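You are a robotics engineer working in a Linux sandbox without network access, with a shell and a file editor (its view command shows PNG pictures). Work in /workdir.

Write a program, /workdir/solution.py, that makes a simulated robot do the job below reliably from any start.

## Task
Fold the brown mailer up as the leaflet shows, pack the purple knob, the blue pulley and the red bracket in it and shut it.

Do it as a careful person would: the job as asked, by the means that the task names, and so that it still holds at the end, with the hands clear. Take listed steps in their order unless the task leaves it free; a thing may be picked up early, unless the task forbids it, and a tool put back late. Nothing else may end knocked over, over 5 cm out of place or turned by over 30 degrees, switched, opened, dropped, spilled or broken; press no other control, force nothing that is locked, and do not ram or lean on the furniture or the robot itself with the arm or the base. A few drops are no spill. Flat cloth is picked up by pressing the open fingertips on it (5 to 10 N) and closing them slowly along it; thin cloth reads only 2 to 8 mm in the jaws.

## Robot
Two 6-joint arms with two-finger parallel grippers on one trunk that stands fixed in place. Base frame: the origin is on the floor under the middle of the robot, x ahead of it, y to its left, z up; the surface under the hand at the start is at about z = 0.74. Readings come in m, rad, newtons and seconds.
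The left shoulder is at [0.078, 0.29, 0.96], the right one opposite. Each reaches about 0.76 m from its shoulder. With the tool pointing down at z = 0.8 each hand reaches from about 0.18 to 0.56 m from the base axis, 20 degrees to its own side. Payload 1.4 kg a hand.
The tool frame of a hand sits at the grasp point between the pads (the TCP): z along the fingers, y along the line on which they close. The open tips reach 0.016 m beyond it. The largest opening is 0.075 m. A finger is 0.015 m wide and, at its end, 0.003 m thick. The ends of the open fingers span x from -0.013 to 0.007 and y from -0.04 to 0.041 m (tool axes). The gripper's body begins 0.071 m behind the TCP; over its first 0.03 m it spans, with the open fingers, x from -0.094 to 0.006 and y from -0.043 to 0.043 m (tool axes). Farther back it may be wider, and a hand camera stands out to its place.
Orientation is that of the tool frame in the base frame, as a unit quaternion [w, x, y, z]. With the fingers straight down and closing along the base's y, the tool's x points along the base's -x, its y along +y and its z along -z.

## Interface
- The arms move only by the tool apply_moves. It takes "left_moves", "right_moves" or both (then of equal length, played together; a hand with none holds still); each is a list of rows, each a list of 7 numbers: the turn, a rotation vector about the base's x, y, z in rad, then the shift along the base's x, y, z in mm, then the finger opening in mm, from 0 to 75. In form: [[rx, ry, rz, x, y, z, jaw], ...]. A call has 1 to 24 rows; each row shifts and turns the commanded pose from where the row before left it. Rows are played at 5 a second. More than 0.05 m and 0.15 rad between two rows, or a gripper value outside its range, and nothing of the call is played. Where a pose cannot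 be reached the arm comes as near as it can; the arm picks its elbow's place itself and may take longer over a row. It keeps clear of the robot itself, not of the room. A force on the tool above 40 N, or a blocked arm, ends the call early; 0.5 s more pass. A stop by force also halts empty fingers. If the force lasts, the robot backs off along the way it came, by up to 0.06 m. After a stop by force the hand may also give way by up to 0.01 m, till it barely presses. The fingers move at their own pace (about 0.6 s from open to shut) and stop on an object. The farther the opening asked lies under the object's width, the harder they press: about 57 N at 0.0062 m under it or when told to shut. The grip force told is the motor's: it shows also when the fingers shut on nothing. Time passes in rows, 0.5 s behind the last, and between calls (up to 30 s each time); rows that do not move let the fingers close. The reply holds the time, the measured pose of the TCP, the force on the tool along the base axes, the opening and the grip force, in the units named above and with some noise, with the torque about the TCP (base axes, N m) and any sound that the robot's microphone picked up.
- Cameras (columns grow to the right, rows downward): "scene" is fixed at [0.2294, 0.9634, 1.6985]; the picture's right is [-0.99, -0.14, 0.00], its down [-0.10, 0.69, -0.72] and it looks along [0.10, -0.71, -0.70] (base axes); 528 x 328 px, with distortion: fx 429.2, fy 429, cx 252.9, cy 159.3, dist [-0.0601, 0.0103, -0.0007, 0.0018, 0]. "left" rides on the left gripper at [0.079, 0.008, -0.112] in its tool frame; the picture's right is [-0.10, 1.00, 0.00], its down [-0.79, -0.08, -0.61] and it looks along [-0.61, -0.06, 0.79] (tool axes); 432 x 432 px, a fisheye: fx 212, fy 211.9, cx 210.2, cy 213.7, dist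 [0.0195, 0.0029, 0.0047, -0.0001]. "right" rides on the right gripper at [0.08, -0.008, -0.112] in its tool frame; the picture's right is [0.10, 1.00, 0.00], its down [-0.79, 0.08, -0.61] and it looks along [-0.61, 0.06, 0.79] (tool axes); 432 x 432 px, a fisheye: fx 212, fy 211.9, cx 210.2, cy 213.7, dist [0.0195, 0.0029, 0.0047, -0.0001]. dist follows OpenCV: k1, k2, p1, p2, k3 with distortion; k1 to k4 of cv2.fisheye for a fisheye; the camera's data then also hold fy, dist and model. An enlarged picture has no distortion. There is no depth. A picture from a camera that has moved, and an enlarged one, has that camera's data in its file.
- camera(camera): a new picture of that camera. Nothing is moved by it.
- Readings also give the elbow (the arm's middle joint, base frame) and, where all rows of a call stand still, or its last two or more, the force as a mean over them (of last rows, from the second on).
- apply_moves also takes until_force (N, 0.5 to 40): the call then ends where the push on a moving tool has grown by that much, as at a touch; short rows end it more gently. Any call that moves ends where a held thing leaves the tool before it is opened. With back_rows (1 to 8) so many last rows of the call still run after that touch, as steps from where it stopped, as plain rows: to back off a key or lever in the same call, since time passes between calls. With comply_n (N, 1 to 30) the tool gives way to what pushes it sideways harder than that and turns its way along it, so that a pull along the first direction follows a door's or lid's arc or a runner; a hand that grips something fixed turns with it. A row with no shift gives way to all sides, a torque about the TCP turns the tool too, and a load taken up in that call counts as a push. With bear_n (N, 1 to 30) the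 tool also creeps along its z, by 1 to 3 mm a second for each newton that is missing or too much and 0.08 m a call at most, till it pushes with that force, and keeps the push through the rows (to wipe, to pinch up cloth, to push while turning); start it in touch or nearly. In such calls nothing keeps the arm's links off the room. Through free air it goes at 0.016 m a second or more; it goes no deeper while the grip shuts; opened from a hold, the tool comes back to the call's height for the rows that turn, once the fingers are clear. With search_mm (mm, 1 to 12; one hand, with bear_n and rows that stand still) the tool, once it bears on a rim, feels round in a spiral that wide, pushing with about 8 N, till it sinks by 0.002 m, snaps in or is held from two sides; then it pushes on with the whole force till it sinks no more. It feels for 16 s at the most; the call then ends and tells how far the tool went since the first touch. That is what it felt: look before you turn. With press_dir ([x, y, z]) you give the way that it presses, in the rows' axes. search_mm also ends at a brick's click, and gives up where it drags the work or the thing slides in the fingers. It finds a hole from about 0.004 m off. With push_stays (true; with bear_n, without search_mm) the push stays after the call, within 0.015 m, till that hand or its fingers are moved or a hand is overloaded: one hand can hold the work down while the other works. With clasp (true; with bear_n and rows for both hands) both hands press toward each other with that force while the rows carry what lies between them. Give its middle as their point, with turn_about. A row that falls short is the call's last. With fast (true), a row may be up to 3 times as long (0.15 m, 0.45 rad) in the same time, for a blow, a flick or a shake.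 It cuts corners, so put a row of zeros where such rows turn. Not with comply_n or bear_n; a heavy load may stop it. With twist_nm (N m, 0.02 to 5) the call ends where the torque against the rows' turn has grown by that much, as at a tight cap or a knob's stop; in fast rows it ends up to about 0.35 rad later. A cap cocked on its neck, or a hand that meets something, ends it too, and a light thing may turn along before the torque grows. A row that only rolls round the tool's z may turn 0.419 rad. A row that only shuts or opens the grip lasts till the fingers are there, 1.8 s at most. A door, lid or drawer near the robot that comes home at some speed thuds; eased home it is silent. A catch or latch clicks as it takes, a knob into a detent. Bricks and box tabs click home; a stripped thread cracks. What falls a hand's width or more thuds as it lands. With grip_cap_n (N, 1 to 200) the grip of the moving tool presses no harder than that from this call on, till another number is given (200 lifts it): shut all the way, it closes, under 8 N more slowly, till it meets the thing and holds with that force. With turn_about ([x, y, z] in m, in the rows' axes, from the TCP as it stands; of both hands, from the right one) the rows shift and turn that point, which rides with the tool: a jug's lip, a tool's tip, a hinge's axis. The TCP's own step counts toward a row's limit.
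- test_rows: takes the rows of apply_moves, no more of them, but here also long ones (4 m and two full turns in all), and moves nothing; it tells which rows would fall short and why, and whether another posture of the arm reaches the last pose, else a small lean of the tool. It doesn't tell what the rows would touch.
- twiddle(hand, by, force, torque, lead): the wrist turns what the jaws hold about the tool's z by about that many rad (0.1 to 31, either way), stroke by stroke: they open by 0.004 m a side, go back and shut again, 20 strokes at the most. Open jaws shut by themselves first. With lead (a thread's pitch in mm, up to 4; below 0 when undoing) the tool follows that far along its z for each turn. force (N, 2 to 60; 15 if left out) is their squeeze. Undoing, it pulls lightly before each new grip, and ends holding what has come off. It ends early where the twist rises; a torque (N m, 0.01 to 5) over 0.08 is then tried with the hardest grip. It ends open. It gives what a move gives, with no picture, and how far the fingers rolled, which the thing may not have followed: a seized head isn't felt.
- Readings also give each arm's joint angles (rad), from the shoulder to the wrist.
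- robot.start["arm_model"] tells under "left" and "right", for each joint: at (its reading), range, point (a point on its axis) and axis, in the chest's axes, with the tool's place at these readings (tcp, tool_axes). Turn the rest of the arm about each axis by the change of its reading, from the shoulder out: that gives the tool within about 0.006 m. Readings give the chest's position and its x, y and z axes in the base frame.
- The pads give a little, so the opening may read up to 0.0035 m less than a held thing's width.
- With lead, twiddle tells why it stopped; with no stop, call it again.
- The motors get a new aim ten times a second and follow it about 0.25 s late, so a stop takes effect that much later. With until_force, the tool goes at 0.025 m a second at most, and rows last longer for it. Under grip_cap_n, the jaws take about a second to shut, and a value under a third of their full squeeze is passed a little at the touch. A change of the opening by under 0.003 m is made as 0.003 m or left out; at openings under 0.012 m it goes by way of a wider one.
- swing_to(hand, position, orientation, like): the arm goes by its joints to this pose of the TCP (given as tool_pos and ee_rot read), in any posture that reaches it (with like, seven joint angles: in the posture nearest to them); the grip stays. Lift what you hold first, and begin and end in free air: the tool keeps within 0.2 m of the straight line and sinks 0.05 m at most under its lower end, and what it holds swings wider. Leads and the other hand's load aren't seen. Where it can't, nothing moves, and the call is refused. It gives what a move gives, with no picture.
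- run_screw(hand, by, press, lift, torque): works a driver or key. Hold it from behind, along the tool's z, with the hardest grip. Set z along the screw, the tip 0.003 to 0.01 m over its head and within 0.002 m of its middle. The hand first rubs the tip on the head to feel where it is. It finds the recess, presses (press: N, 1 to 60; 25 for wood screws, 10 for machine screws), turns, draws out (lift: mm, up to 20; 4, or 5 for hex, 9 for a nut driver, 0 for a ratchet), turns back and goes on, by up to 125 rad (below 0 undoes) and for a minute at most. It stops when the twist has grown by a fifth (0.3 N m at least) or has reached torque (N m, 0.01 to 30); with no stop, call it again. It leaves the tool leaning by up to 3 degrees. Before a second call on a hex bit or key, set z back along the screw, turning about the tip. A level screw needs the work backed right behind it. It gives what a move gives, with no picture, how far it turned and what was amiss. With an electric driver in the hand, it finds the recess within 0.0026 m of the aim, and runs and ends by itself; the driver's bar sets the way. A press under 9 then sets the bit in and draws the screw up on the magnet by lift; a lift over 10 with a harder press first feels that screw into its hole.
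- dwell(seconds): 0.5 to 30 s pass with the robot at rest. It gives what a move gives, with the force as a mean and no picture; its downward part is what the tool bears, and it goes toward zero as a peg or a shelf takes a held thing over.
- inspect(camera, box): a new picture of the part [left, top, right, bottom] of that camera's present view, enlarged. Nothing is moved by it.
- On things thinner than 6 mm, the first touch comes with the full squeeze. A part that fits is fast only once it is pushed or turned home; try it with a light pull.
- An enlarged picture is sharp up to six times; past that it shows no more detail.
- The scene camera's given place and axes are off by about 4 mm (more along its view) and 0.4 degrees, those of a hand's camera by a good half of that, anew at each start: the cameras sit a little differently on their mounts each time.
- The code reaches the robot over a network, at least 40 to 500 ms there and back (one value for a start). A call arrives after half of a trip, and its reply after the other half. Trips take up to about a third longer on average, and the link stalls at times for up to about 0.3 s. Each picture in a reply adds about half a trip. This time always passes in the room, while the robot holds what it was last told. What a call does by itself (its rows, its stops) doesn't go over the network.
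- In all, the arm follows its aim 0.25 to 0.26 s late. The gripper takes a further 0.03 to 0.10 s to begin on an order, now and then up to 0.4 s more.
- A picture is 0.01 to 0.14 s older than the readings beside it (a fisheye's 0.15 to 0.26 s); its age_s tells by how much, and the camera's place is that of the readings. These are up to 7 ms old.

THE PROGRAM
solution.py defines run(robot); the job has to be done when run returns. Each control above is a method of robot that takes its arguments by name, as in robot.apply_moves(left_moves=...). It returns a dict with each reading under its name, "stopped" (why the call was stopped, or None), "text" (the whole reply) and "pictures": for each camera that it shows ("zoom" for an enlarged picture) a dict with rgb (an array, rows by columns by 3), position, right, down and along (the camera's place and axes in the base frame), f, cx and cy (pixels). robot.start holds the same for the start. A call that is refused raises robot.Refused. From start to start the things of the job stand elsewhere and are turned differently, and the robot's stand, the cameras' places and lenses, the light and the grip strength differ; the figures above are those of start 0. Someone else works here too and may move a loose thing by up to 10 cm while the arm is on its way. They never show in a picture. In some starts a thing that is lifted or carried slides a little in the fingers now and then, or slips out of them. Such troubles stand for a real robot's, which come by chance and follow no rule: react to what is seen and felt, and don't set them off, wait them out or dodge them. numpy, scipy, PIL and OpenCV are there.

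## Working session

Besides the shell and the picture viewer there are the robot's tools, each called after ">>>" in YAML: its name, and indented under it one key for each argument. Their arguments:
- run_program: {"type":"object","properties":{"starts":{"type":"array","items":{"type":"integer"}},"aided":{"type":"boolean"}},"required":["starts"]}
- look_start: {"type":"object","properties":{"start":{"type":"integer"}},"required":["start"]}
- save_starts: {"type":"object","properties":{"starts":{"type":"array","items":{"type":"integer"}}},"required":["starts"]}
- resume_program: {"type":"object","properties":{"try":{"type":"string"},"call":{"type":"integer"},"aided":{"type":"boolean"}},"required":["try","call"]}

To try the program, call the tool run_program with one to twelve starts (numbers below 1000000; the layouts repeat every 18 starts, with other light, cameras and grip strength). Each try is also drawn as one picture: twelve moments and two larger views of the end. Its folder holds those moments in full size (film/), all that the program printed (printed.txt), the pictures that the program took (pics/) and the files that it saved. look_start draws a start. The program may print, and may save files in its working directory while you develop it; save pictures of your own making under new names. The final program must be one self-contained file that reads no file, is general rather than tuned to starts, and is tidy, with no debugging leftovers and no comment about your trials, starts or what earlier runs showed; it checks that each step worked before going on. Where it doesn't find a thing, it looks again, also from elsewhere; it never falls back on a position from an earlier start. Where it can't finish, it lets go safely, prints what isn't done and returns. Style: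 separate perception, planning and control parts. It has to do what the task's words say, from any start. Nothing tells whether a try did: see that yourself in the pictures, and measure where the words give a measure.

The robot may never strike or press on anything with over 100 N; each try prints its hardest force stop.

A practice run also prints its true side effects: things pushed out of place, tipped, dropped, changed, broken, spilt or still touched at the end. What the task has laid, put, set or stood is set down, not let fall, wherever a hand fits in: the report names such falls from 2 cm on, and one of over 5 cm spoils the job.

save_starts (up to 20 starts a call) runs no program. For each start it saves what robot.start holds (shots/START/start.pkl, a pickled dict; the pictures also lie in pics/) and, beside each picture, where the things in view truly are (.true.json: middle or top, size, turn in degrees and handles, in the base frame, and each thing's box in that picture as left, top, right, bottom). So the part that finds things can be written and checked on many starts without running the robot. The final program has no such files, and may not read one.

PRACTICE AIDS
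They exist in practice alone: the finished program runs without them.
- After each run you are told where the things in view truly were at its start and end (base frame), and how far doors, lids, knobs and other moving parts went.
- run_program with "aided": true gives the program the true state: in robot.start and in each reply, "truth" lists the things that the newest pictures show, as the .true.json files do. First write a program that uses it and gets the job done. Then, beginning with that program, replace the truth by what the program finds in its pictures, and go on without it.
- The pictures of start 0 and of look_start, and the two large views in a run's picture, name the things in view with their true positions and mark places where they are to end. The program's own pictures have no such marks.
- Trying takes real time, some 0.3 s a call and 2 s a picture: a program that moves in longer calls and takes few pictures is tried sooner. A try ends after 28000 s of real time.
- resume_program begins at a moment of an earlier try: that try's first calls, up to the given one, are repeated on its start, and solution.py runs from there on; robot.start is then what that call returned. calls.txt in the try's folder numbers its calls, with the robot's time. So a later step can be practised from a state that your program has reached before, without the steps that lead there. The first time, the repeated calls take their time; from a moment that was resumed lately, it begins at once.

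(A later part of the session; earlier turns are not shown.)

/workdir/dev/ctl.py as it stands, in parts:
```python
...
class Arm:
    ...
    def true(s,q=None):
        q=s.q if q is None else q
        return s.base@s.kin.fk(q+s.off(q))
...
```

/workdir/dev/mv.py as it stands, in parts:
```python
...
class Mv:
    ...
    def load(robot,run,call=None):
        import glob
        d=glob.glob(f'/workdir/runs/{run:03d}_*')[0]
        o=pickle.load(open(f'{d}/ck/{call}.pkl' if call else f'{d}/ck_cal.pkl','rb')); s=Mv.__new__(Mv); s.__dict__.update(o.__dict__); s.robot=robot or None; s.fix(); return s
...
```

```bash
cd /workdir; cat dev/mv.py; cat dev/ctl.py
```

```text
from geo import *
from pnp import *
from body import *
from ctl import Arm, lerp, nsteps, DOWN, HANDS, SIDE, TIP, poly_dist
from scipy.spatial import cKDTree
import pickle,time,os
from collections import namedtuple
OTHER={'left':'right','right':'left'}
STIFF=np.array([70,70,70,21,14,14.])
Aim=namedtuple('Aim','T jaw push step')
def attitude(yaw,lean=(0,0)):
    return rotv(np.radians([-lean[1],lean[0],0]))@rz(yaw)@DOWN
def low_corner(R,jaw):
    return min((R@[x,y,TIP])[2] for x in(-7,4) for y in(-jaw/2-2.5,jaw/2+2.5))
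def aim(B,s,p,yaw=0,lean=(0,0),jaw=0,finger=0,push=(0,0,0),step=30):
    """p: fingertip in the box frame as the left hand sees it (s=-1 mirrors); z is that of the tip's lowest corner"""
    m=np.array([1,s,1]); R=attitude(s*yaw,(lean[0],s*lean[1])); f=s*finger
    at=np.array([-1.5,f*jaw/2,TIP]); ys=(at[1],at[1]+2.5*f) if f else (-jaw/2-2.5,jaw/2+2.5)
    t=np.array(p,float)*m-R@at; t[2]=p[2]-min((R@[x,y,TIP])[2] for x in(-7,4) for y in ys)
    return Aim(B@pose(R,t),jaw,B[:3,:3]@(np.array(push,float)*m),step)
class Mv:
    def __init__(s,robot):
        s.robot=robot; s.start=s.r=robot.start; s.arm={h:Arm(robot.start,h) for h in HANDS}; s.calls=0; s.truth={}; s.seen(robot.start); s.npic=0; s.pic=robot.start['pictures']['left']; s.fix()
    def fix(s):
        for a in s.arm.values():
            if not hasattr(a,'push'): a.push=np.zeros(3)
        if not hasattr(s,'ang'): s.ang={}
        if not hasattr(s,'fresh'): s.fresh=[]
    def __getstate__(s):
        d={k:v for k,v in s.__dict__.items() if k not in('robot','start','trace')}; d['r']={k:v for k,v in s.r.items() if k!='pictures'}; return d
    def auto(s):
        if s.robot: os.makedirs('ck',exist_ok=True); pickle.dump(s,open(f'ck/{s.calls}.pkl','wb'))
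    @staticmethod
    def load(robot,run,call=None):
        import glob
        d=glob.glob(f'/workdir/runs/{run:03d}_*')[0]
        o=pickle.load(open(f'{d}/ck/{call}.pkl' if call else f'{d}/ck_cal.pkl','rb')); s=Mv.__new__(Mv); s.__dict__.update(o.__dict__); s.robot=robot or None; s.fix(); return s
    def log(s,*a):
        if s.robot:
            with open('log.txt','a') as f: print(f"[{s.calls} t{s.r.get('t',0):.0f}]",*a,file=f)
    def seen(s,r):
        if 'truth' in r: s.fresh=[]
        for t in r.get('truth',[]): s.truth[t['name']]=t; s.fresh.append(t['name'])
    def angles(s):
        A={k:round(s.truth['brown mailer '+v]['now']) for k,v in TRUE.items() if 'brown mailer '+v in s.fresh}
        if 'brown mailer' in s.fresh:
            I=inv(truth_box([s.truth['brown mailer']]))
            for k,kids,sg in (('back',('lid','bearL','bearR'),1),('front',('fearL','fearR'),-1)):
                for c in kids:
                    if k not in A and c in A: p=app(I,1000*np.array(s.truth['brown mailer '+TRUE[c]]['pivot'])); A[k]=round(np.degrees(np.arctan2(p[2]-1.4,sg*p[0]-61.5)))
        return A
    def call(s,name,**kw):
        if s.robot is None:
            s.calls+=1
            for a in s.arm.values(): a.q=a.qg.copy()
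            return dict(s.r,pictures={c:s.pic for c in ('left','right','scene','zoom')},stopped=None)
        r=getattr(s.robot,name)(**kw); s.calls+=1; s.seen(r)
        if 't' in r:
            s.r=r
            for h,a in s.arm.items(): a.q=a.kin.ik(tool_read(r,h),np.array(r[h+'_joint angles'])[a.kin.idx])[0]
            extra={k:v for k,v in r.items() if k not in('stopped','text','t','truth','pictures','chest position','chest axes') and not k.startswith(('left_','right_')) and 'joints allow' not in k and 'so far' not in k}
            if r['stopped'] or extra: s.log('!!',r['stopped'] or '',extra)
            if r['stopped'] and 'now the measured' in r['stopped']:
                for h,a in s.arm.items():
                    if h+'_moves' in kw: a.cmd=tool_read(r,h); a.qg=a.q.copy(); a.goal=a.true(); a.push=np.zeros(3)
        s.auto()
        return r
    def rows(s,h,aims):
        a=s.arm[h]; A=Aim(a.goal,a.jaw,a.push,0); out=[]
        for b in aims:
            n=max(nsteps(A.T,b.T,b.step,0.11),int(np.ceil(np.linalg.norm(b.push-A.push)/6)),int(np.ceil(abs(b.jaw-A.jaw)/25)))
            for t in np.arange(1,n+1)/n: out.append((lerp(A.T,b.T,t),A.jaw+(b.jaw-A.jaw)*t,A.push+(b.push-A.push)*t))
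            A=b
        return out
    def move(s,aims,tag='',wait=0,**opt):
        paths={h:s.rows(h,v) for h,v in aims.items()}
        n=max(len(p) for p in paths.values())+wait; rows={}; Q={}
        for h,p in paths.items():
            a=s.arm[h]; p=p+[p[-1]]*(n-len(p)); rows[h]=[]; ref=a.qg.copy(); q=a.qg; worst=(1,None); Q[h]=[]
            for T,jaw,push in p:
                q,e=a.solve(T,q); Q[h].append((q,jaw))
                if e[0]>3: raise RuntimeError(f'IK short {h} {e} {np.degrees(q)} {T[:3,3]}')
                if e[1]>worst[0]: worst=(round(e[1]),np.round(np.degrees(q)))
                d=q-ref; mv=np.abs(d)>np.radians(0.12); a.dir=np.where(mv,np.sign(d),a.dir*0.8); ref=np.where(mv,q,ref)
                F,pt,ax=a.kin.chain(q); bias=np.cross(ax,app(F,[0,0,TIP])-pt)@push/1000/STIFF
                C=a.kin.fk(np.clip(q+a.lag*a.dir+bias,*a.kin.rng.T))
                turn=vec(C[:3,:3]@a.cmd[:3,:3].T); sh=C[:3,3]-a.cmd[:3,3]
                k=min(1,0.148/max(np.linalg.norm(turn),1e-9),49.5/max(np.linalg.norm(sh),1e-9)); turn*=k; sh*=k
                a.cmd=pose(rotv(turn)@a.cmd[:3,:3],a.cmd[:3,3]+sh)
                rows[h].append([*map(float,turn),*map(float,sh),float(jaw)])
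            a.goal,a.jaw,a.push=p[-1]; a.qg=q
            if worst[0]>1: s.log('IK lean',h,worst) if s.robot else print('   IK lean',h,worst)
        if s.robot is None: s.clear(tag,Q,n)
        for k in range(0,n,24):
            if s.robot and any(np.any(a.push) for a in s.arm.values()):
                t=s.call('test_rows',**{h+'_moves':v[k:k+24] for h,v in rows.items()})['text']
                if 'fall short' in t: s.log('TEST',tag,t); raise RuntimeError(t)
            r=s.call('apply_moves',**{h+'_moves':v[k:k+24] for h,v in rows.items()},**opt)
            if 'out of reach' in r['text']: raise RuntimeError('out of reach')
            if r['stopped']: break
        if tag and s.robot: s.status(tag,*aims)
        return r
    def cloud(s,h,q,jaw):
        a=s.arm[h]; H=hand_points(jaw); A=app(a.base,arm_points(a.kin,q+a.off(q)))
        return np.concatenate([app(a.true(q),H),A]),np.r_[H[:,2],np.full(len(A),-300)]
    def clear(s,tag,Q,n):
        m={}; PT=panel_poses(s.ang)
        def low(k,v): m[k]=min(m.get(k,1e9),v)
        for i in sorted(set(range(0,n,2))|{n-1}):
            cl={}; zs={}
            for h in HANDS:
                q,jaw=Q[h][i] if h in Q else (s.arm[h].qg,s.arm[h].jaw); P,z=s.cloud(h,q,jaw); cl[h]=P; zs[h]=z
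                if h in Q:
                    far=P[z<-25]; low(h[0]+'.tbl',far[:,2].min()-TABLE); low(h[0]+'.plat',np.hypot(np.maximum(P[:,0]-160,0),np.maximum(P[:,2]-850,0)).min())
                    for k,v in PANELS.items():
                        if k not in getattr(s,'touch',()): low(h[0]+'.'+k,poly_dist(app(inv(s.B@PT[k]),far),v[3]).min())
            d,j=cKDTree(cl['left']).query(cl['right']); k=d.argmin()
            if d[k]<m.get('hh',1e9): where=(np.round(app(inv(s.B),cl['right'][k])).astype(int).tolist(),'zl',int(zs['left'][j[k]]),'zr',int(zs['right'][k]))
            low('hh',d[k])
        if tag in os.environ.get('V','').split(',') and tag: s.render(tag,cl)
        lim=lambda k:35 if k.endswith('plat') else 25 if k=='hh' else 10
        print(f'{tag or "-"} n{n}',' '.join(f'{k}:{v:.0f}' for k,v in m.items() if v<lim(k)),*(where if m['hh']<25 else ()),*[np.round(np.degrees(Q[h][-1][0])).astype(int).tolist() for h in Q if os.environ.get('Q')])
    def dwell(s,t,tag=''):
        s.call('dwell',seconds=t)
        if tag and s.robot: s.status(tag)
    def err(s,h):
        a=s.arm[h]; return app(a.true(),[0,0,TIP])-app(a.goal,[0,0,TIP])
    def level(s,h,z=0):
        """the lowest fingertip corner rests at height z over the table"""
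        if s.robot is None: return
        a=s.arm[h]; T=a.true(); d=T[2,3]+low_corner(T[:3,:3],a.jaw)-TABLE-z
        a.x=a.x.copy(); a.x[8]-=d; a.apply(a.x); a.goal=a.true(a.qg); s.log('level',h,round(d,1)); s.auto()
    def status(s,tag,*hs):
        f=lambda v:','.join(f'{x:.0f}' for x in v); R=s.B[:3,:3].T
        o=' '.join(f"{h[0]}:e({f(R@s.err(h))}) F({f(R@s.r[h+'_wrist_force'])})"+(f" r({f(R@np.degrees(vec(s.arm[h].true()[:3,:3]@s.arm[h].goal[:3,:3].T)))})" if np.degrees(np.linalg.norm(vec(s.arm[h].true()[:3,:3]@s.arm[h].goal[:3,:3].T)))>2 else '')+(f" w{1000*s.r[h+'_grip_width']:.1f}" if abs(1000*s.r[h+'_grip_width']-s.arm[h].jaw)>1.5 else '') for h in hs)
        t=s.truth['brown mailer']; b=inv(s.B)@truth_box([t]); A=s.angles(); old=s.__dict__.setdefault('shown',{})
        ch={k:v for k,v in A.items() if abs(v-old.get(k,0))>1}; old.update(ch)
        s.log(tag,o,' '.join(f'{k}={v}' for k,v in ch.items()),f"box({f(b[:2,3])},{np.degrees(vec(b[:3,:3])[2]):.0f})",f"tilt{t['tilt']}" if t['tilt'] else '')
    def locate(s):
        if s.robot: s.B=truth_box([s.truth['brown mailer']]); s.auto()
    def look(s,h): return Cam(s.call('camera',camera=h)['pictures'][h])
    def snap(s,name,at=(0,0,30),half=55):
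        if s.robot is None: return
        x,y=s.scene.proj(app(s.B,at)); x=np.clip(x,half*1.5,528-half*1.5); y=np.clip(y,half,328-half)
        p=s.call('inspect',camera='scene',box=[int(x-half*1.5),int(y-half),int(x+half*1.5),int(y+half)])['pictures']['zoom']
        s.npic+=1; im=p['rgb'][:,:,::-1].copy(); cv2.putText(im,f'{s.calls} {name}',(4,16),0,0.55,(0,255,255),1,cv2.LINE_AA); cv2.imwrite(f's_{s.npic:03d}_{name}.png',im)
    def peek(s,name,h,at=None,half=45):
        """enlarged hand picture round a box-frame point (default: that hand's tip)"""
        if s.robot is None: return
        a=s.arm[h]; P=app(a.true(),[0,0,TIP]) if at is None else app(s.B,at); cam=Cam(s.pic)
        x,y=np.clip(cam.proj(P,a.true()@a.mount),[half*1.5,half],[432-half*1.5,432-half])
        p=s.call('inspect',camera=h,box=[int(x-half*1.5),int(y-half),int(x+half*1.5),int(y+half)])['pictures']['zoom']
        s.npic+=1; im=p['rgb'][:,:,::-1].copy(); im=(255*(im/255)**0.7).astype(np.uint8); cv2.putText(im,f'{s.calls} {name}',(4,16),0,0.55,(0,255,255),1,cv2.LINE_AA); cv2.imwrite(f's_{s.npic:03d}_{name}.png',im)
    def shot(s,name,h):
        if s.robot is None: return
        p=s.call('camera',camera=h)['pictures'][h]; s.npic+=1; im=(255*(p['rgb'][::-1,::-1,::-1]/255)**0.8).astype(np.uint8).copy()
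        cv2.putText(im,f'{s.calls} {name} {h}',(4,16),0,0.55,(0,255,255),1,cv2.LINE_AA); cv2.imwrite(f's_{s.npic:03d}_{name}.png',im)
        a=s.arm[h]; pickle.dump(dict(pic=p,cam=a.true()@a.mount,B=s.B,truth=dict(s.truth),fresh=s.fresh,hands={k:(b.true(),b.jaw) for k,b in s.arm.items()},h=h),open(f'v_{s.npic:03d}_{name}.pkl','wb'))
    def render(s,tag,cl,views=((180,5),(270,5),(180,89)),size=400):
        PT=panel_poses({**s.ang,**getattr(s,'show',{})}); ims=[]
        for az,el in views:
            V=np.array([[0,1,0],[0,0,-1],[-1,0,0]])@ry(el)@rz(-az); im=np.full((size,size,3),255,np.uint8); sc=size/640
            pr=lambda P:(P-[0,0,130 if el<45 else 0])@V.T*sc+[size/2,size/2,0]
            Qs=[pr(app(PT[k],np.c_[v[3],np.full(len(v[3]),THICK/2)])) for k,v in PANELS.items()]
            for Q in Qs: cv2.fillPoly(im,[np.int32(Q[:,:2])],(170,205,230))
            for Q in Qs: cv2.polylines(im,[np.int32(Q[:,:2])],True,(30,60,110),1)
            for h,P in cl.items():
                for p in pr(app(inv(s.B),P)): cv2.circle(im,(int(p[0]),int(p[1])),0,(0,0,200) if h=='left' else (200,0,0),1)
            cv2.putText(im,tag,(4,16),0,0.5,(0,0,0),1); ims.append(im)
        s.pics=getattr(s,'pics',[])+[np.hstack(ims)]; cv2.imwrite('/workdir/view/a.png',np.vstack(s.pics))
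from geo import *
from pnp import *
from scipy.optimize import least_squares
import pickle,time,os
DOWN=np.array([[-1.,0,0],[0,1,0],[0,0,-1]])
HANDS=('left','right'); SIDE={'left':1,'right':-1}
TIP=16.
def lerp(A,B,t):
    return pose(rotv(t*vec(B[:3,:3]@A[:3,:3].T))@A[:3,:3],A[:3,3]+t*(B[:3,3]-A[:3,3]))
def nsteps(A,B,mm=40,rad=0.13):
    return max(1,int(np.ceil(max(np.linalg.norm(B[:3,3]-A[:3,3])/mm,np.linalg.norm(vec(B[:3,:3]@A[:3,:3].T))/rad))))
P6=lambda x:pose(rotv(np.radians(x[3:])),x[:3])
class Arm:
    SAG=np.array([0,0.05,0.05,0.6,1.4,0])
    SIG=np.array([.3,.3,.4,4,4,4, 20,20,20,.6,.6,1.5, 2,2,4,.3,.3,.4])
    def __init__(s,start,h):
        s.h=h; s.kin=Kin(start['arm_model'][h]); s.x=np.zeros(18); s.obs=[]
        rd=tool_read(start,h); s.M=inv(rd)@Cam(start['pictures'][h]).T
        s.cmd=rd.copy(); s.q=s.kin.ik(rd)[0]; s.jaw=75.; s.goal=rd.copy(); s.qg=s.q.copy()
        s.lag=np.radians([.35,.8,.8,.6,.45,.45]); s.dir=np.zeros(6); s.bias=np.zeros(6); s.apply(s.x)
    def apply(s,x):
        s.x=x; b=pose(None,s.kin.pt[0]); s.base=b@P6(x[6:12])@inv(b); s.mount=s.M@P6(x[12:])
    def gt(s,q):
        T,p,a=s.kin.chain(q)
        c=np.array([(p[1]+p[2])/2,(p[2]+p[3])/2,(p[3]+p[4])/2,p[4],app(T,[-40,0,-110])]); m=np.array([1.4,1,.45,.4,.75])*9.81e-3
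        d=c[None]-p[:,None]; t=(-d[...,1]*a[:,None,0]+d[...,0]*a[:,None,1])*m
        return np.sum(t*(np.arange(1,6)[None]>=np.arange(6)[:,None]),1)
    def off(s,q): return np.radians(s.x[:6]+s.SAG*s.gt(q))
    def true(s,q=None):
        q=s.q if q is None else q
        return s.base@s.kin.fk(q+s.off(q))
    def solve(s,T,q):
        for _ in range(2):
            o=s.off(q); qt,e=s.kin.ik(inv(s.base)@T,q+o,rng=s.kin.rng+o[:,None]+[0.05,-0.05]); q=qt-o
        return q,e
    def fit(s):
        G=[np.radians(s.SAG*s.gt(q)) for q,_ in s.obs]
        def res(x):
            s.apply(x); r=[]
            for (q,C),g in zip(s.obs,G):
                F=s.base@s.kin.fk(q+np.radians(x[:6])+g); T=C@inv(s.mount)
                r.append(np.r_[(T[:3,3]-F[:3,3])/1.0,np.degrees(vec(T[:3,:3]@F[:3,:3].T))/0.2])
            return np.r_[np.ravel(r),x/s.SIG]
        o=least_squares(res,s.x,x_scale=s.SIG); s.apply(o.x)
        s.goal=s.true(s.qg)
        return o.fun[:-18].reshape(-1,6)
class Ctl:
    def __init__(s,robot):
        s.robot=robot; s.start=s.r=robot.start; s.arm={h:Arm(robot.start,h) for h in HANDS}; s.calls=0; s.truth={}; s.seen(robot.start); s.trace=[]; s.npic=0; s.pic=robot.start['pictures']['left']
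    def __getstate__(s):
        d={k:v for k,v in s.__dict__.items() if k not in('robot','start','trace')}; d['r']={k:v for k,v in s.r.items() if k!='pictures'}; return d
    def auto(s):
        if s.robot: os.makedirs('ck',exist_ok=True); pickle.dump(s,open(f'ck/{s.calls}.pkl','wb'))
    def save(s,name):
        if s.robot: pickle.dump(s,open(f'ck_{name}.pkl','wb'))
        s.log('CHECKPOINT',name,'call',s.calls)
    @staticmethod
    def load(robot,path):
        s=pickle.load(open(path,'rb')); s.robot=robot; s.trace=[]; return s
    def log(s,*a):
        with open('log.txt' if s.robot else '/dev/stdout','a') as f: print(f"[{s.calls} t={s.r.get('t',0):.0f} w={time.strftime('%M:%S')}]",*a,file=f)
    def seen(s,r):
        s.fresh=[]
        for t in r.get('truth',[]): s.truth[t['name']]=t; s.fresh.append(t['name'])
    def angles(s,*names):
        return {k:round(s.truth['brown mailer '+v]['now'],1) for k,v in TRUE.items() if 'brown mailer '+v in s.fresh and (k in names or (not names and abs(s.truth['brown mailer '+v]['now'])>0.5))}
    def boxnow(s):
        t=s.truth['brown mailer']; return (t['centre'],t['yaw'],t['tilt'])
    def call(s,name,**kw):
        if s.robot is None:
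            s.calls+=1
            for a in s.arm.values(): a.q=a.qg.copy()
            return dict(s.r,pictures={c:s.pic for c in ('left','right','scene','zoom')},stopped=None)
        r=getattr(s.robot,name)(**kw); s.calls+=1; s.seen(r)
        if 't' in r:
            s.r=r
            for h,a in s.arm.items(): a.q=a.kin.ik(tool_read(r,h),np.array(r[h+'_joint angles'])[a.kin.idx])[0]
            extra={k:v for k,v in r.items() if k not in('stopped','text','t','truth','pictures','chest position','chest axes') and not k.startswith(('left_','right_')) and 'joints allow' not in k and 'so far' not in k}
            if r['stopped'] or extra: s.log('!!',r['stopped'] or extra)
            if r['stopped'] and 'now the measured' in r['stopped']:
                for h,a in s.arm.items():
                    if h+'_moves' in kw: a.cmd=tool_read(r,h); a.qg=a.q.copy(); a.goal=a.true()
        return r
    def play(s,paths,ff=True,**opt):
        """paths: hand -> list of (true pose, jaw)"""
        n=max(len(p) for p in paths.values()); rows={}
        for h,p in paths.items():
            a=s.arm[h]; p=list(p)+[p[-1]]*(n-len(p)); rows[h]=[]; ref=a.q.copy(); q=a.qg; worst=(1,None)
            for T,jaw in p:
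                q,e=a.solve(T,q)
                if e[0]>3: raise RuntimeError(f'IK short {h} {e} {np.degrees(q)} {T[:3,3]}')
                if e[1]>worst[0]: worst=(round(e[1]),np.round(np.degrees(q)))
                d=q-ref; mv=np.abs(d)>np.radians(0.12); a.dir=np.where(mv,np.sign(d),a.dir*0.8); ref=np.where(mv,q,ref)
                qc=np.clip(q+(a.lag*a.dir if ff else 0)+a.bias,*a.kin.rng.T); C=a.kin.fk(qc); a.qc=qc
                turn=vec(C[:3,:3]@a.cmd[:3,:3].T); sh=C[:3,3]-a.cmd[:3,3]
                k=min(1,0.148/max(np.linalg.norm(turn),1e-9),49.5/max(np.linalg.norm(sh),1e-9)); turn*=k; sh*=k
                a.cmd=pose(rotv(turn)@a.cmd[:3,:3],a.cmd[:3,3]+sh)
                rows[h].append([*map(float,turn),*map(float,sh),float(jaw)])
            a.goal,a.jaw,a.qg=p[-1][0],p[-1][1],q
            if worst[0]>1: s.log('IK lean',h,worst)
        for k in range(0,n,24):
            r=s.call('apply_moves',**{h+'_moves':v[k:k+24] for h,v in rows.items()},**opt)
            if r['stopped']: break
        s.auto()
        return r
    def line(s,h,T,jaw=None,mm=35,rad=0.11,frm=None):
        a=s.arm[h]; A=a.goal if frm is None else frm; n=nsteps(A,T,mm,rad)
        return [(lerp(A,T,(k+1)/n),a.jaw if jaw is None else jaw) for k in range(n)]
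    def via(s,h,Ts,jaw=None,mm=35,rad=0.11):
        out=[]; A=s.arm[h].goal
        for T in Ts: out+=s.line(h,T,jaw,mm,rad,A); A=T
        return out
    def go(s,h,*Ts,jaw=None,mm=35,rad=0.11,**opt): return s.play({h:s.via(h,Ts,jaw,mm,rad)},**opt)
    def err(s,h):
        a=s.arm[h]; return app(a.true(),[0,0,TIP])-app(a.goal,[0,0,TIP])
    def look(s,h):
        return Cam(s.call('camera',camera=h)['pictures'][h])
    def snap(s,name,cam='scene',at=None,half=45):
        if at is None: p=s.call('camera',camera=cam)['pictures'][cam]
        else:
            c=s.scene if cam=='scene' else None
            x,y=c.proj(at); x=np.clip(x,half*1.6,528-half*1.6); y=np.clip(y,half,328-half)
            p=s.call('inspect',camera=cam,box=[int(x-half*1.6),int(y-half),int(x+half*1.6),int(y+half)])['pictures']['zoom']
        if s.robot is None: return p
        s.npic+=1; im=p['rgb'][:,:,::-1].copy(); cv2.putText(im,name,(4,16),0,0.55,(0,255,255),1,cv2.LINE_AA); cv2.imwrite(f's_{s.npic:03d}_{name}.png',im); return p
    def calib_shot(s,h,cam=None):
        a=s.arm[h]; cam=cam or s.look(h)
        if s.robot is None: return
        q=a.kin.ik(cam.T@inv(a.M),a.q)[0]
        Tcb,n,e=fit_flat(cam,inv(a.true(q)@a.mount)@s.B)
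        C=s.B@inv(Tcb); d=(C@inv(a.mount))[:3,3]-a.true(q)[:3,3]
        if n>60 and e<0.3: a.obs.append((q,C)); r=a.fit()
        s.log('calib',h,n,round(e,2),'pred err',np.round(d,1),np.round(a.x,1))
def tip_pose(R,p,at=(0,0,TIP)):
    return pose(R,np.asarray(p,float)-R@np.asarray(at,float))
def hand_R(yaw,lean=0,to=0):
    """yaw: where the blade's back points (0 = ahead); the tip is leaned by lean degrees toward azimuth to"""
    return rz(to)@ry(-lean)@rz(-to)@rz(yaw)@DOWN
PARK={'left':pose(rz(-20)@DOWN,[300,330,1020]),'right':pose(rz(20)@DOWN,[300,-330,1020])}
def calibrate(C):
    for h in HANDS: C.calib_shot(h,Cam(C.start['pictures'][h]))
    views=[((20,110,120),-10,25,-90),((10,120,110),-90,10,0),((30,130,130),-60,45,-80),((20,100,130),-30,8,180),((60,110,120),30,25,0)]
    for p,yaw,lean,to in views:
        C.play({h:C.line(h,pose(hand_R(s*yaw,lean,s*to),app(C.B,np.array(p)*[1,s,1]))) for h,s in SIDE.items()})
        for h in HANDS: C.calib_shot(h)
def status(C,tag,*hs):
    s=' '.join(f"{h[0]}:tip{np.round(app(inv(C.B)@C.arm[h].true(),[0,0,TIP]),1)} err{np.round(C.B[:3,:3].T@C.err(h),1)} F{np.round(C.B[:3,:3].T@C.r[h+'_wrist_force'])}" for h in hs)
    t=C.truth['brown mailer']; b=inv(C.B)@truth_box([t])
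    C.log(tag,s,C.angles(),'box',np.round(b[:2,3]),round(np.degrees(vec(b[:3,:3])[2])),t['tilt'])
def bp(C,p,yaw,lean=0,to=0,at=(0,0,TIP)):
    return C.B@tip_pose(hand_R(yaw,lean,to),p,at)
from body import *
from scipy.spatial import cKDTree
def poly_dist(P,poly):
    a=poly; d=np.roll(poly,-1,0)-a; w=P[:,None,:2]-a; t=np.clip((w*d).sum(-1)/(d*d).sum(-1),0,1)
    e=np.linalg.norm(w-t[...,None]*d,axis=-1).min(1)
    cross=((w[...,1]<0)!=(w[...,1]<d[:,1]))&(w[...,0]<d[:,0]*w[...,1]/np.where(d[:,1]==0,1e-9,d[:,1]))
    e[cross.sum(1)%2==1]=0
    return np.hypot(e,np.maximum(np.abs(P[:,2]-THICK/2)-THICK/2,0))
def cloud(C,h,T,jaw):
    a=C.arm[h]; q,e=a.solve(T,a.kin.ik(T,np.radians([30,30,90,50,90,0]))[0]); T=a.true(q); H=hand_points(jaw)
    A=app(a.base,arm_points(a.kin,q+a.off(q)))
    return np.concatenate([app(T,H),A]),np.r_[H[:,2],np.full(len(A),-300)],q,e
def check(C,tag,ang,**hs):
    out=[tag]; cl={}
    PT=panel_poses(ang)
    for h,(T,jaw) in hs.items():
        P,z,q,e=cloud(C,h,T,jaw); cl[h]=P; far=z<-15
        d={k:poly_dist(app(inv(C.B@PT[k]),P[far]),v[3]).min() for k,v in PANELS.items()}
        pl=np.hypot(np.maximum(P[:,0]-160,0),np.maximum(P[:,2]-850,0)).min()
        out.append(f"{h[0]} q{np.round(np.degrees(q)).astype(int).tolist()} e{e[1]:.0f} tbl{P[far,2].min()-TABLE:.0f} plat{pl:.0f} "+' '.join(f'{k}:{v:.0f}' for k,v in d.items() if v<15))
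    if len(cl)==2: out.append(f"hh{cKDTree(cl['left']).query(cl['right'])[0].min():.0f}")
    print(' | '.join(out))
def render(C,ang,views=((200,30),(270,20),(180,89)),size=420,**hs):
    PT=panel_poses(ang); ims=[]
    for az,el in views:
        V=np.array([[0,1,0],[0,0,-1],[-1,0,0]])@ry(el)@rz(-az); im=np.full((size,size,3),255,np.uint8); sc=size/620; items=[]
        pr=lambda P:(P-[40,0,90])@V.T*sc+[size/2,size/2,0]
        for k,v in PANELS.items():
            Q=pr(app(PT[k],np.c_[v[3],np.full(len(v[3]),THICK/2)])); cv2.fillPoly(im,[np.int32(Q[:,:2])],(170,205,230)); items.append(Q)
        for Q in items: cv2.polylines(im,[np.int32(Q[:,:2])],True,(30,60,110),1)
        for h,(T,jaw) in hs.items():
            for p in pr(app(inv(C.B),cloud(C,h,T,jaw)[0])): cv2.circle(im,(int(p[0]),int(p[1])),0,(0,0,200) if h=='left' else (200,0,0),1)
        ims.append(im)
    return np.hstack(ims)
def HR(yaw,side=0,fore=0):
    """yaw: azimuth of the blade's back; fore: tip leans toward the blade's back; side: tip leans to its left (tool +y)"""
    return rz(yaw)@rx(side)@ry(-fore)@DOWN
def hp(C,p,yaw,side=0,fore=0,y=0,x=None):
    if x is None: x=4 if fore>3 else -7 if fore<-3 else -1.5
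    return C.B@tip_pose(HR(yaw,side,fore),p,(x,y,TIP))
def route(C,h,pts,mm=12,rad=0.08):
    """pts: (T,jaw[,mm])"""
    a=C.arm[h]; A,j0=a.goal,a.jaw; out=[]
    for p in pts:
        T,j=p[0],p[1]; n=nsteps(A,T,p[2] if len(p)>2 else mm,rad)
        out+=[(lerp(A,T,(k+1)/n),j0+(j-j0)*(k+1)/n) for k in range(n)]; A,j0=T,j
    return out
def fork(C,H,az,a,r,lean,J,flip=1,dz=0,fore=0):
    """outer pad's tip edge at angle a, radius r from hinge point H; az: outward azimuth"""
    o=rz(az)[:,0]; p=np.asarray(H,float)+r*(np.cos(np.radians(a))*o+[0,0,np.sin(np.radians(a))])+[0,0,dz]
    return hp(C,p,az-90*flip,-lean*flip,fore,flip*J/2),J
```

```bash
cd /workdir; cat dev/steps.py; cat dev/dry.py; cat solution.py
```

```text
from mv import *
cosd=lambda a:np.cos(np.radians(a)); sind=lambda a:np.sin(np.radians(a))
def at(C,h,**fixed):
    return lambda p,**kw:aim(C.B,SIDE[h],p,**{**fixed,**kw})
def hold(C,h,u,v,force=15,above=25,**kw):
    f=at(C,h,**kw)
    return [f((u,v,above))],[f((u,v,THICK),step=10),f((u,v,THICK),push=(0,0,-force))]
def local_err(C,h): return C.B[:3,:3].T@C.err(h)*[1,SIDE[h],1]
def truth_angles(C): return {k:C.truth['brown mailer '+v]['now'] for k,v in TRUE.items() if 'brown mailer '+v in C.truth}
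def pry(C,h,hinge,out,R,rise=36,N=8,others=({},{}),yaw=0,finger=1,extra=(0,0),above=80,jaw=46):
    """lift the free edge that lies R beyond the hinge point in direction out"""
    o=np.array(out,float); f=at(C,h,yaw=yaw,lean=8*o+extra,jaw=jaw,finger=finger); H=np.array(hinge,float)
    P=lambda x,z:(*(H+o*x),z); push=lambda a,b:(*(-a*o),-b)
    C.move({h:[f(P(R+6,above)),f(P(R+6,15))],**others[0]})
    C.move({h:[f(P(R+6,0),step=8),f(P(R+6,0),push=push(0,6))],**others[1]},'touch'); C.level(h); C.locate()
    C.move({h:[f(P(R+2,0),push=push(2,6)),f(P(R-1,0),push=push(4,6)),f(P(R-1,0),push=push(6,5)),f(P(R-1,0),push=push(N,3))]},'edge')
    C.move({h:[f(P(R-1,2),push=push(N,0))]+[f(P((R-1)*cosd(a),2+R*sind(a)),push=push(N,0),step=4) for a in np.linspace(0,rise,5)[1:]]},'carry')
    return f,P
def back_wall(C,h='left',fore=-18):
    o=OTHER[h]
    up,down=hold(C,o,165,10,force=18,yaw=0,lean=(-18,22),jaw=0)
    C.touch=('wingL','lid','back','tuck','bearL')
    f,P=pry(C,h,(197,87),(0,1),49,36,8,({o:up},{o:down}),extra=(fore,0),above=60)
    C.move({h:[f(P(46,32)),f(P(60,30))]},'off')
    back_over(C,h,fore)
def back_over(C,h='left',fore=-18):
    o=OTHER[h]; C.touch=('wingL','lid','back','tuck','bearL')
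    off,_=hold(C,o,165,10,force=18,yaw=0,lean=(-18,22),jaw=0); up,down=hold(C,o,-35,15,yaw=-70,lean=(-10,30),jaw=20)
    w=at(C,h,lean=(-5,48)); w0=at(C,h,lean=(fore+4,48))
    C.move({h:[w0((185,152,30)),w0((185,144,3),step=8)],o:off+up+down},'ready')
    C.move({h:[w0((185,110,3),step=6)]},'wedge')
    arc=lambda a,r,v,**kw:w((61.5+r*cosd(a),v,r*sind(a)),step=10,**kw)
    C.move({h:[w0((179,98,21),step=8),arc(25,110,88)]},'a25')
    C.move({h:[arc(40,90,80),arc(55,72,78)]},'a55')
    C.move({h:[arc(70,60,76),arc(85,52,76)]},'a85')
    C.move({h:[arc(100,50,76),arc(115,50,76)]},'a115'); C.shot('a115',o)
    C.move({h:[arc(128,50,76),arc(140,50,76)]},'a140'); C.shot('a140',h)
    C.dwell(4)
    C.move({h:[arc(110,50,76),arc(80,55,76),arc(50,70,80),w((110,170,60))]},'free')
MIR=np.diag([1,-1,1,1.])
def local(C,h,T): return C.B@(T if h=='left' else MIR@T@MIR)
def held(C,h,panel,G,jaw=0):
    return lambda step=10,push=(0,0,0),**ang:Aim(local(C,h,panel_poses(ang)[panel]@G),jaw,C.B[:3,:3]@(np.array(push,float)*[1,SIDE[h],1]),step)
def back_pinch(C,h='left',fore=-14,phi=35):
    o=OTHER[h]; C.touch=('wingL','lid','back','tuck','bearL')
    off,_=hold(C,o,165,10,force=18,yaw=0,lean=(-18,22),jaw=0); up,down=hold(C,o,0,-25,20,yaw=-20,lean=(-15,25),jaw=0)
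    R=rx(-90)@ry(fore)@DOWN; G=pose(R,np.array([197,87+22,THICK/2])-R@[-1.5,0,TIP])
    T=panel_poses(dict(wingL=phi))['wingL']@G
    def fork(v,z,J=30,step=8): return Aim(local(C,h,pose(T[:3,:3],np.array([197,v,z])-T[:3,:3]@[-1.5,J/2,TIP])),J,np.zeros(3),step)
    g=held(C,h,'wingL',G)
    C.move({h:[fork(150,30,step=30),fork(142,6)],o:off+up+down},'ready')
    C.move({h:[fork(120,7),g(wingL=phi,step=5)._replace(jaw=8),g(wingL=phi)]},'pinch',wait=3)
    for th,la in ((20,0),(45,-5),(70,-25),(95,-50),(120,-75),(135,-90),(150,-105)):
        C.move({h:[g(wingL=phi,back=th,lid=la)]},f'th{th}')
    C.shot('over',o); C.dwell(3)
    C.move({h:[g(wingL=phi,back=th,lid=la) for th,la in((130,-85),(110,-68),(88,-50))]},'back')
    T=g(wingL=phi,back=88,lid=-50); C.move({h:[T._replace(jaw=25),T._replace(jaw=25),T._replace(jaw=25,T=T.T@pose(None,[0,0,-45]))]},'free'); C.shot('free',h)
def wing_grip(C,h,th,phi,fore,lid=0,B=None,push=(0,0,0),step=12,jaw=0,lift=0):
    R=rx(-90)@ry(fore)@DOWN; G=pose(R,np.array([197,120,THICK/2])-R@[-3,0,TIP-11])
    T=pose(None,[0,0,lift])@panel_poses(dict(back=th,lid=lid,wingL=phi))['wingL']@G; B=C.B if B is None else B
    return Aim(B@(T if h=='left' else MIR@T@MIR),jaw,B[:3,:3]@(np.array(push,float)*[1,SIDE[h],1]),step)
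def back2(C,h='left',goal=pose(None,[410,0,TABLE])):
    o=OTHER[h]; C.touch=('wingL','lid','back','tuck','bearL')
    off,_=hold(C,o,165,10,force=18,yaw=0,lean=(-18,22),jaw=0); fl=lambda:hold(C,o,-25,-10,20,yaw=-20,lean=(-15,25),jaw=0); up,down=fl()
    g=lambda *a,**k:wing_grip(C,h,*a,**k); T=g(0,35,-14).T
    def fork(v,z,J=30,step=8):
        R=(inv(C.B)@T)[:3,:3]; R=R if h=='left' else MIR[:3,:3]@R@MIR[:3,:3]
        return Aim(local(C,h,pose(R,np.array([200,v,z])-R@[-1.5,J/2,TIP])),J,np.zeros(3),step)
    C.move({h:[fork(150,30,step=30),fork(142,6)],o:off+up+down},'ready')
    C.move({h:[fork(120,7),g(0,35,-14,step=5,jaw=8),g(0,35,-14)]},'pinch',wait=3)
    C.move({h:[g(20,35,-14),g(45,30,-5)]},'45')
    C.move({h:[g(60,25,10)]},'60',wait=2)
    C.move({h:[g(75,18,18)]},'75',wait=2)
    C.move({h:[g(90,10,22)]},'90',wait=2)
    C.move({h:[g(96,10,22)]},'96',wait=2)
    C.move({h:[g(90,10,22)]},'90',wait=2)
    C.move({h:[g(70,15,18)]},'70',wait=2)
    C.move({h:[g(55,18,15)]},'55',wait=2)
    C.move({o:up},'off')
    C.move({h:[g(55,18,15,B=goal,lift=3),g(55,18,15,B=goal)]},'moved'); C.B=goal; C.shot('moved',o)
    if C.robot: C.status('goal',h)
    C.locate(); up,down=fl()
    C.move({o:up+down},'hold')
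    C.move({h:[g(75,12,25),g(95,4,40,push=(0,0,-4)),g(115,0,48,push=(0,0,-10))]},'115')
    C.move({o:up+[at(C,o,yaw=-20,lean=(-10,30))((-60,150,110))]},'off')
    C.move({h:[g(130,-3,48,lid=-3,push=(0,0,-10))]},'130')
    C.move({h:[g(146,-5,48,lid=-5,push=(0,0,-10))]},'146'); C.shot('over',o); C.dwell(4,'held')
    C.move({h:[g(125,0,48,push=(0,0,-6)),g(105,0,48,push=(0,0,-2)),g(87,0,48)]},'87')
    T=g(87,0,48,jaw=25); C.move({h:[T,T,T._replace(T=T.T@pose(None,[0,0,-45]))]},'free'); C.shot('free',h)
def front_wall(C,h='left'):
    o=OTHER[h]; C.touch=('front','floor','fearL','fearR')
    far=at(C,o,yaw=-60,lean=(-10,30))((-30,130,110)); f0=at(C,h,yaw=-60,lean=(-8,0),jaw=36)
    C.move({h:[f0((-20,190,140)),f0((-125,110,100))],o:[far]},"ready")
    pry2(C,h,(-61.5,-21),(-1,0),58.5,38,10,holder(C,o,32,30,yaw=-90,lean=(-5,36)),yaw=-90,finger=-1,jaw=24,extra=(0,24),above=70,force=24,tilt=15)
    H=holder(C,o,22,65,yaw=-90,lean=(-10,36)); shift=[holder(C,o,32,30,yaw=-90,lean=(-5,36))(15),H(15),H(THICK,step=10),H(THICK,push=(0,0,-24))]
    def g(a,push=3,lean=12):
        d=np.array([-cosd(a),sind(a)]); n=np.array([sind(a),cosd(a)]); pad=np.array([-sind(lean),cosd(lean)])
        tip=58.5*d-1.4*n-15*pad if a<90-lean else 43.5*d-1.4*n
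        return at(C,h,yaw=-90,lean=(-lean,22),jaw=36,finger=-1,step=8)((-61.5+tip[0],68,1.4+tip[1]),push=(push*n[0],0,push*n[1]))
    s=at(C,h,yaw=-90,lean=(-12,22),jaw=36,finger=-1)
    C.move({h:[s((-130,68,34)),s((-128,68,4),step=10)],o:shift},'seat')
    C.move({h:[s((-116,68,4),step=5),g(30),g(42)]},'42')
    C.move({h:[g(a) for a in(54,66,78,90)]},'90')
    C.move({h:[g(a,4) for a in(105,120,135,150)]},'150'); C.shot('over',o); C.dwell(4,'held')
    C.move({h:[g(a,0) for a in(130,110,90,80)]+[s((-68,68,75))]},'free'); C.shot('free',h)

def pry2(C,h,hinge,out,R,rise,N,holder,yaw=0,finger=1,extra=(0,0),above=80,jaw=46,force=22,up=30,tilt=8):
    """holder: function(z,push,step) in the other hand's frame"""
    g=OTHER[h]; o=np.array(out,float); f=at(C,h,yaw=yaw,lean=tilt*o+extra,jaw=jaw,finger=finger); H=np.array(hinge,float)
    P=lambda x,z:(*(H+o*x),z); push=lambda a,b:(*(-a*o),-b); back=lambda a:holder(THICK,push=(a*o[0],-a*o[1],-force))
    C.move({h:[f(P(R+7,above)),f(P(R+7,15))],g:[holder(max(above,up)),holder(up)]})
    C.move({h:[f(P(R+7,0),step=8),f(P(R+7,0),push=push(0,6))],g:[holder(THICK,step=10),back(0)]},'touch'); C.level(h)
    C.move({h:[f(P(R+2,0),push=push(2,6)),f(P(R-1,0),push=push(4,6)),f(P(R-1,0),push=push(6,5)),f(P(R-1,0),push=push(N,3))],g:[back(0),back(1),back(2.5),back(N/2)]},'edge')
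    C.move({h:[f(P(R-1,2),push=push(N,0))]+[f(P((R-1)*cosd(a),2+R*sind(a)),push=push(N,0),step=4) for a in np.linspace(0,rise,5)[1:]]},'carry')
    e=R*cosd(rise),R*sind(rise)
    C.move({h:[f(P(e[0]+6,e[1])),f(P(R+10,e[1]))],g:[back(0)]},'off')
    return f,P
def holder(C,h,u,v,**kw):
    f=at(C,h,**kw); return lambda z,**k:f((u,v,z),**k)
"""dry run of solution.py: python3 dev/dry.py"""
import sys,os,runpy
sys.path.insert(0,'/workdir/dev')
os.makedirs('/tmp/dry',exist_ok=True); os.chdir('/tmp/dry')
runpy.run_path('/workdir/solution.py')['run'](None)
import sys; sys.path.insert(0,'/workdir/dev')
from steps import *
def run(robot):
    C=Mv.load(robot,27,53); C.B=truth_box([C.truth['brown mailer']]); C.ang=dict(back=80,lid=8,tuck=0); front_wall(C)
```

View /workdir/start0/pics/000_scene.png

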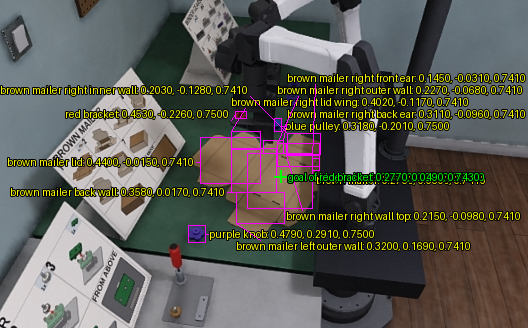

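```bash
cd /workdir; ls runs/027_start13 runs/032_start13 view; cat runs/027_start13/log.txt; cat runs/032_start13/log.txt; python3 -c "
import json;d=json.load(open('shots/13/pics/000_scene.true.json')) if 0 else None
"; ls shots/13 shots/13/pics
```

```text
runs/027_start13:
calls.txt
ck
film
film.png
log.txt
pics
printed.txt
s_001_moved.png
s_002_over.png
s_003_free.png
solution.py
v_001_moved.pkl
v_002_over.pkl
v_003_free.pkl

runs/032_start13:
calls.txt
ck
film
film.png
log.txt
pics
printed.txt
s_003_over.png
s_004_free.png
solution.py
v_003_over.pkl
v_004_free.pkl

view:
a.png
b.png
left0.png
left1.png
rect_raw.png
right0.png
right1.png
scene0.png
scene1.png
[31 t46] ready l:e(-1,1,-1) F(4,2,0) r:e(-3,-5,-3) F(-3,-8,28) wingL=22 box(-1,-1,0) 
[32 t48] pinch l:e(-1,0,3) F(3,2,-0) w2.2 wingL=34 box(-1,-0,0) 
[33 t51] 45 l:e(7,4,-7) F(6,-3,-3) r(1,2,3) w2.2 back=34 lid=8 box(0,0,0) 
[34 t53] 60 l:e(5,2,-3) F(3,0,-3) w2.2 back=51 wingL=27 box(0,0,0) 
[35 t55] 75 l:e(4,3,-1) F(4,1,-2) w2.2 back=68 wingL=19 box(0,0,0) 
[36 t56] 90 l:e(3,3,0) F(4,2,-2) w2.2 back=84 lid=6 wingL=11 box(0,0,0) 
[37 t58] 96 l:e(3,4,1) F(2,3,-2) w2.2 back=90 box(0,0,0) 
[38 t60] 90 l:e(2,4,-0) F(-1,0,-1) w2.2 back=86 lid=4 box(0,0,0) 
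[39 t62] 70 l:e(1,5,-2) F(-3,-1,1) r(2,-0,1) w2.2 back=65 lid=6 wingL=16 box(0,0,0) 
[40 t63] 55 l:e(-0,5,-2) F(-5,0,2) r(2,-0,0) w2.2 back=51 wingL=19 box(-0,1,0) 
[41 t65] off r:e(-2,-1,-0) F(0,0,-3) lid=4 box(2,-4,1) tilt1
[42 t66] moved l:e(-8,-1,-5) F(-2,-0,1) r(0,2,0) w2.2 wingL=16 box(34,-7,10) 
[43 t66] goal l:e(-8,0,-5) F(-2,-0,2) r(0,2,0) w2.2  box(-8,-13,3) 
[44 t69] hold r:e(-2,-6,-1) F(-3,-3,26)  box(0,0,0) 
[45 t73] !!  {'the right forearm leant on something, up to 10 N': ''}
[45 t73] 115 l:e(19,7,2) F(10,2,4) r(-2,-2,5) w2.5 back=82 lid=34 wingL=6 box(-2,2,1) 
[46 t76] !!  {'the right forearm leant on something, up to 4 N': ''}
[46 t76] off r:e(1,-0,2) F(-1,1,-1) lid=36 tuck=-36 wingL=0 box(1,-1,4) 
[47 t77] 130 l:e(10,4,8) F(2,2,9) r(-1,-3,2) w2.2 lid=30 wingL=-2 box(-1,-1,3) 
[48 t78] 146 l:e(-0,-0,6) F(2,1,9) r(-1,-2,0) w2.2 lid=10 box(1,-5,0) 
[50 t84] held  bearL=-2 box(1,-5,0) 
[51 t87] 87 l:e(1,-0,1) F(-6,1,1) w2.2 lid=13 box(-9,-9,1) tilt1
[52 t89] free l:e(-0,0,1) F(-1,-1,-3) wingL=6 box(-10,-8,1) 
[54 t93] ready l:e(-3,1,-3) F(1,1,2) r:e(1,-1,-1) F(0,-1,-0) back=73 box(0,0,0) 
[57 t98] touch l:e(-3,4,3) F(-1,2,12) r:e(-6,-6,-5) F(-5,-5,30) back=70 box(0,0,0) 
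[57 t98] level left 3.2
[59 t100] !! stopped in row 4 (right hand): the force on the tool passed its limit at 40 N (the readings are from after the stop); the commanded pose is now the measured one {'stopped in row 4 (right hand)': 'the force on the tool passed its limit at 40 N (the readings are from after the stop); the commanded pose is now the measured one'}
[59 t100] edge l:e(0,0,0) F(-0,1,0) r:e(0,0,0) F(-0,0,2)  box(6,2,-1) 
[61 t103] carry l:e(47,2,20) F(0,-1,-1) r(-1,-8,5)  box(20,1,-2) 
[63 t105] off l:e(-1,2,-2) F(1,-3,-1) r:e(-1,-8,-5) F(-8,-4,33)  box(20,1,-2) 
[65 t109] seat l:e(-2,4,-2) F(-1,-0,0) r:e(-14,-8,-5) F(-8,-5,38) r(-2,3,-1)  box(20,1,-2) 
[67 t111] 42 l:e(14,-9,12) F(-2,-0,-2) r(-2,-3,1)  box(20,1,-2) 
[69 t113] !! stopped in row 7 (right hand): the force on the tool passed its limit at 41 N (the readings are from after the stop); the commanded pose is now the measured one {'stopped in row 7 (right hand)': 'the force on the tool passed its limit at 41 N (the readings are from after the stop); the commanded pose is now the measured one'}
[69 t113] 90 l:e(0,0,0) F(1,-2,0)  box(20,2,-2) 
[71 t116] 150 l:e(1,8,-7) F(-3,3,0)  box(20,2,-2) 
[73 t121] held   box(20,2,-2) 
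[75 t124] free l:e(-0,1,1) F(-2,2,-1)  box(20,2,-2) 
shots/13:
pics
start.pkl

shots/13/pics:
000_left.json
000_left.png
000_left.true.json
000_right.json
000_right.png
000_right.true.json
000_scene.json
000_scene.png
000_scene.true.json
```

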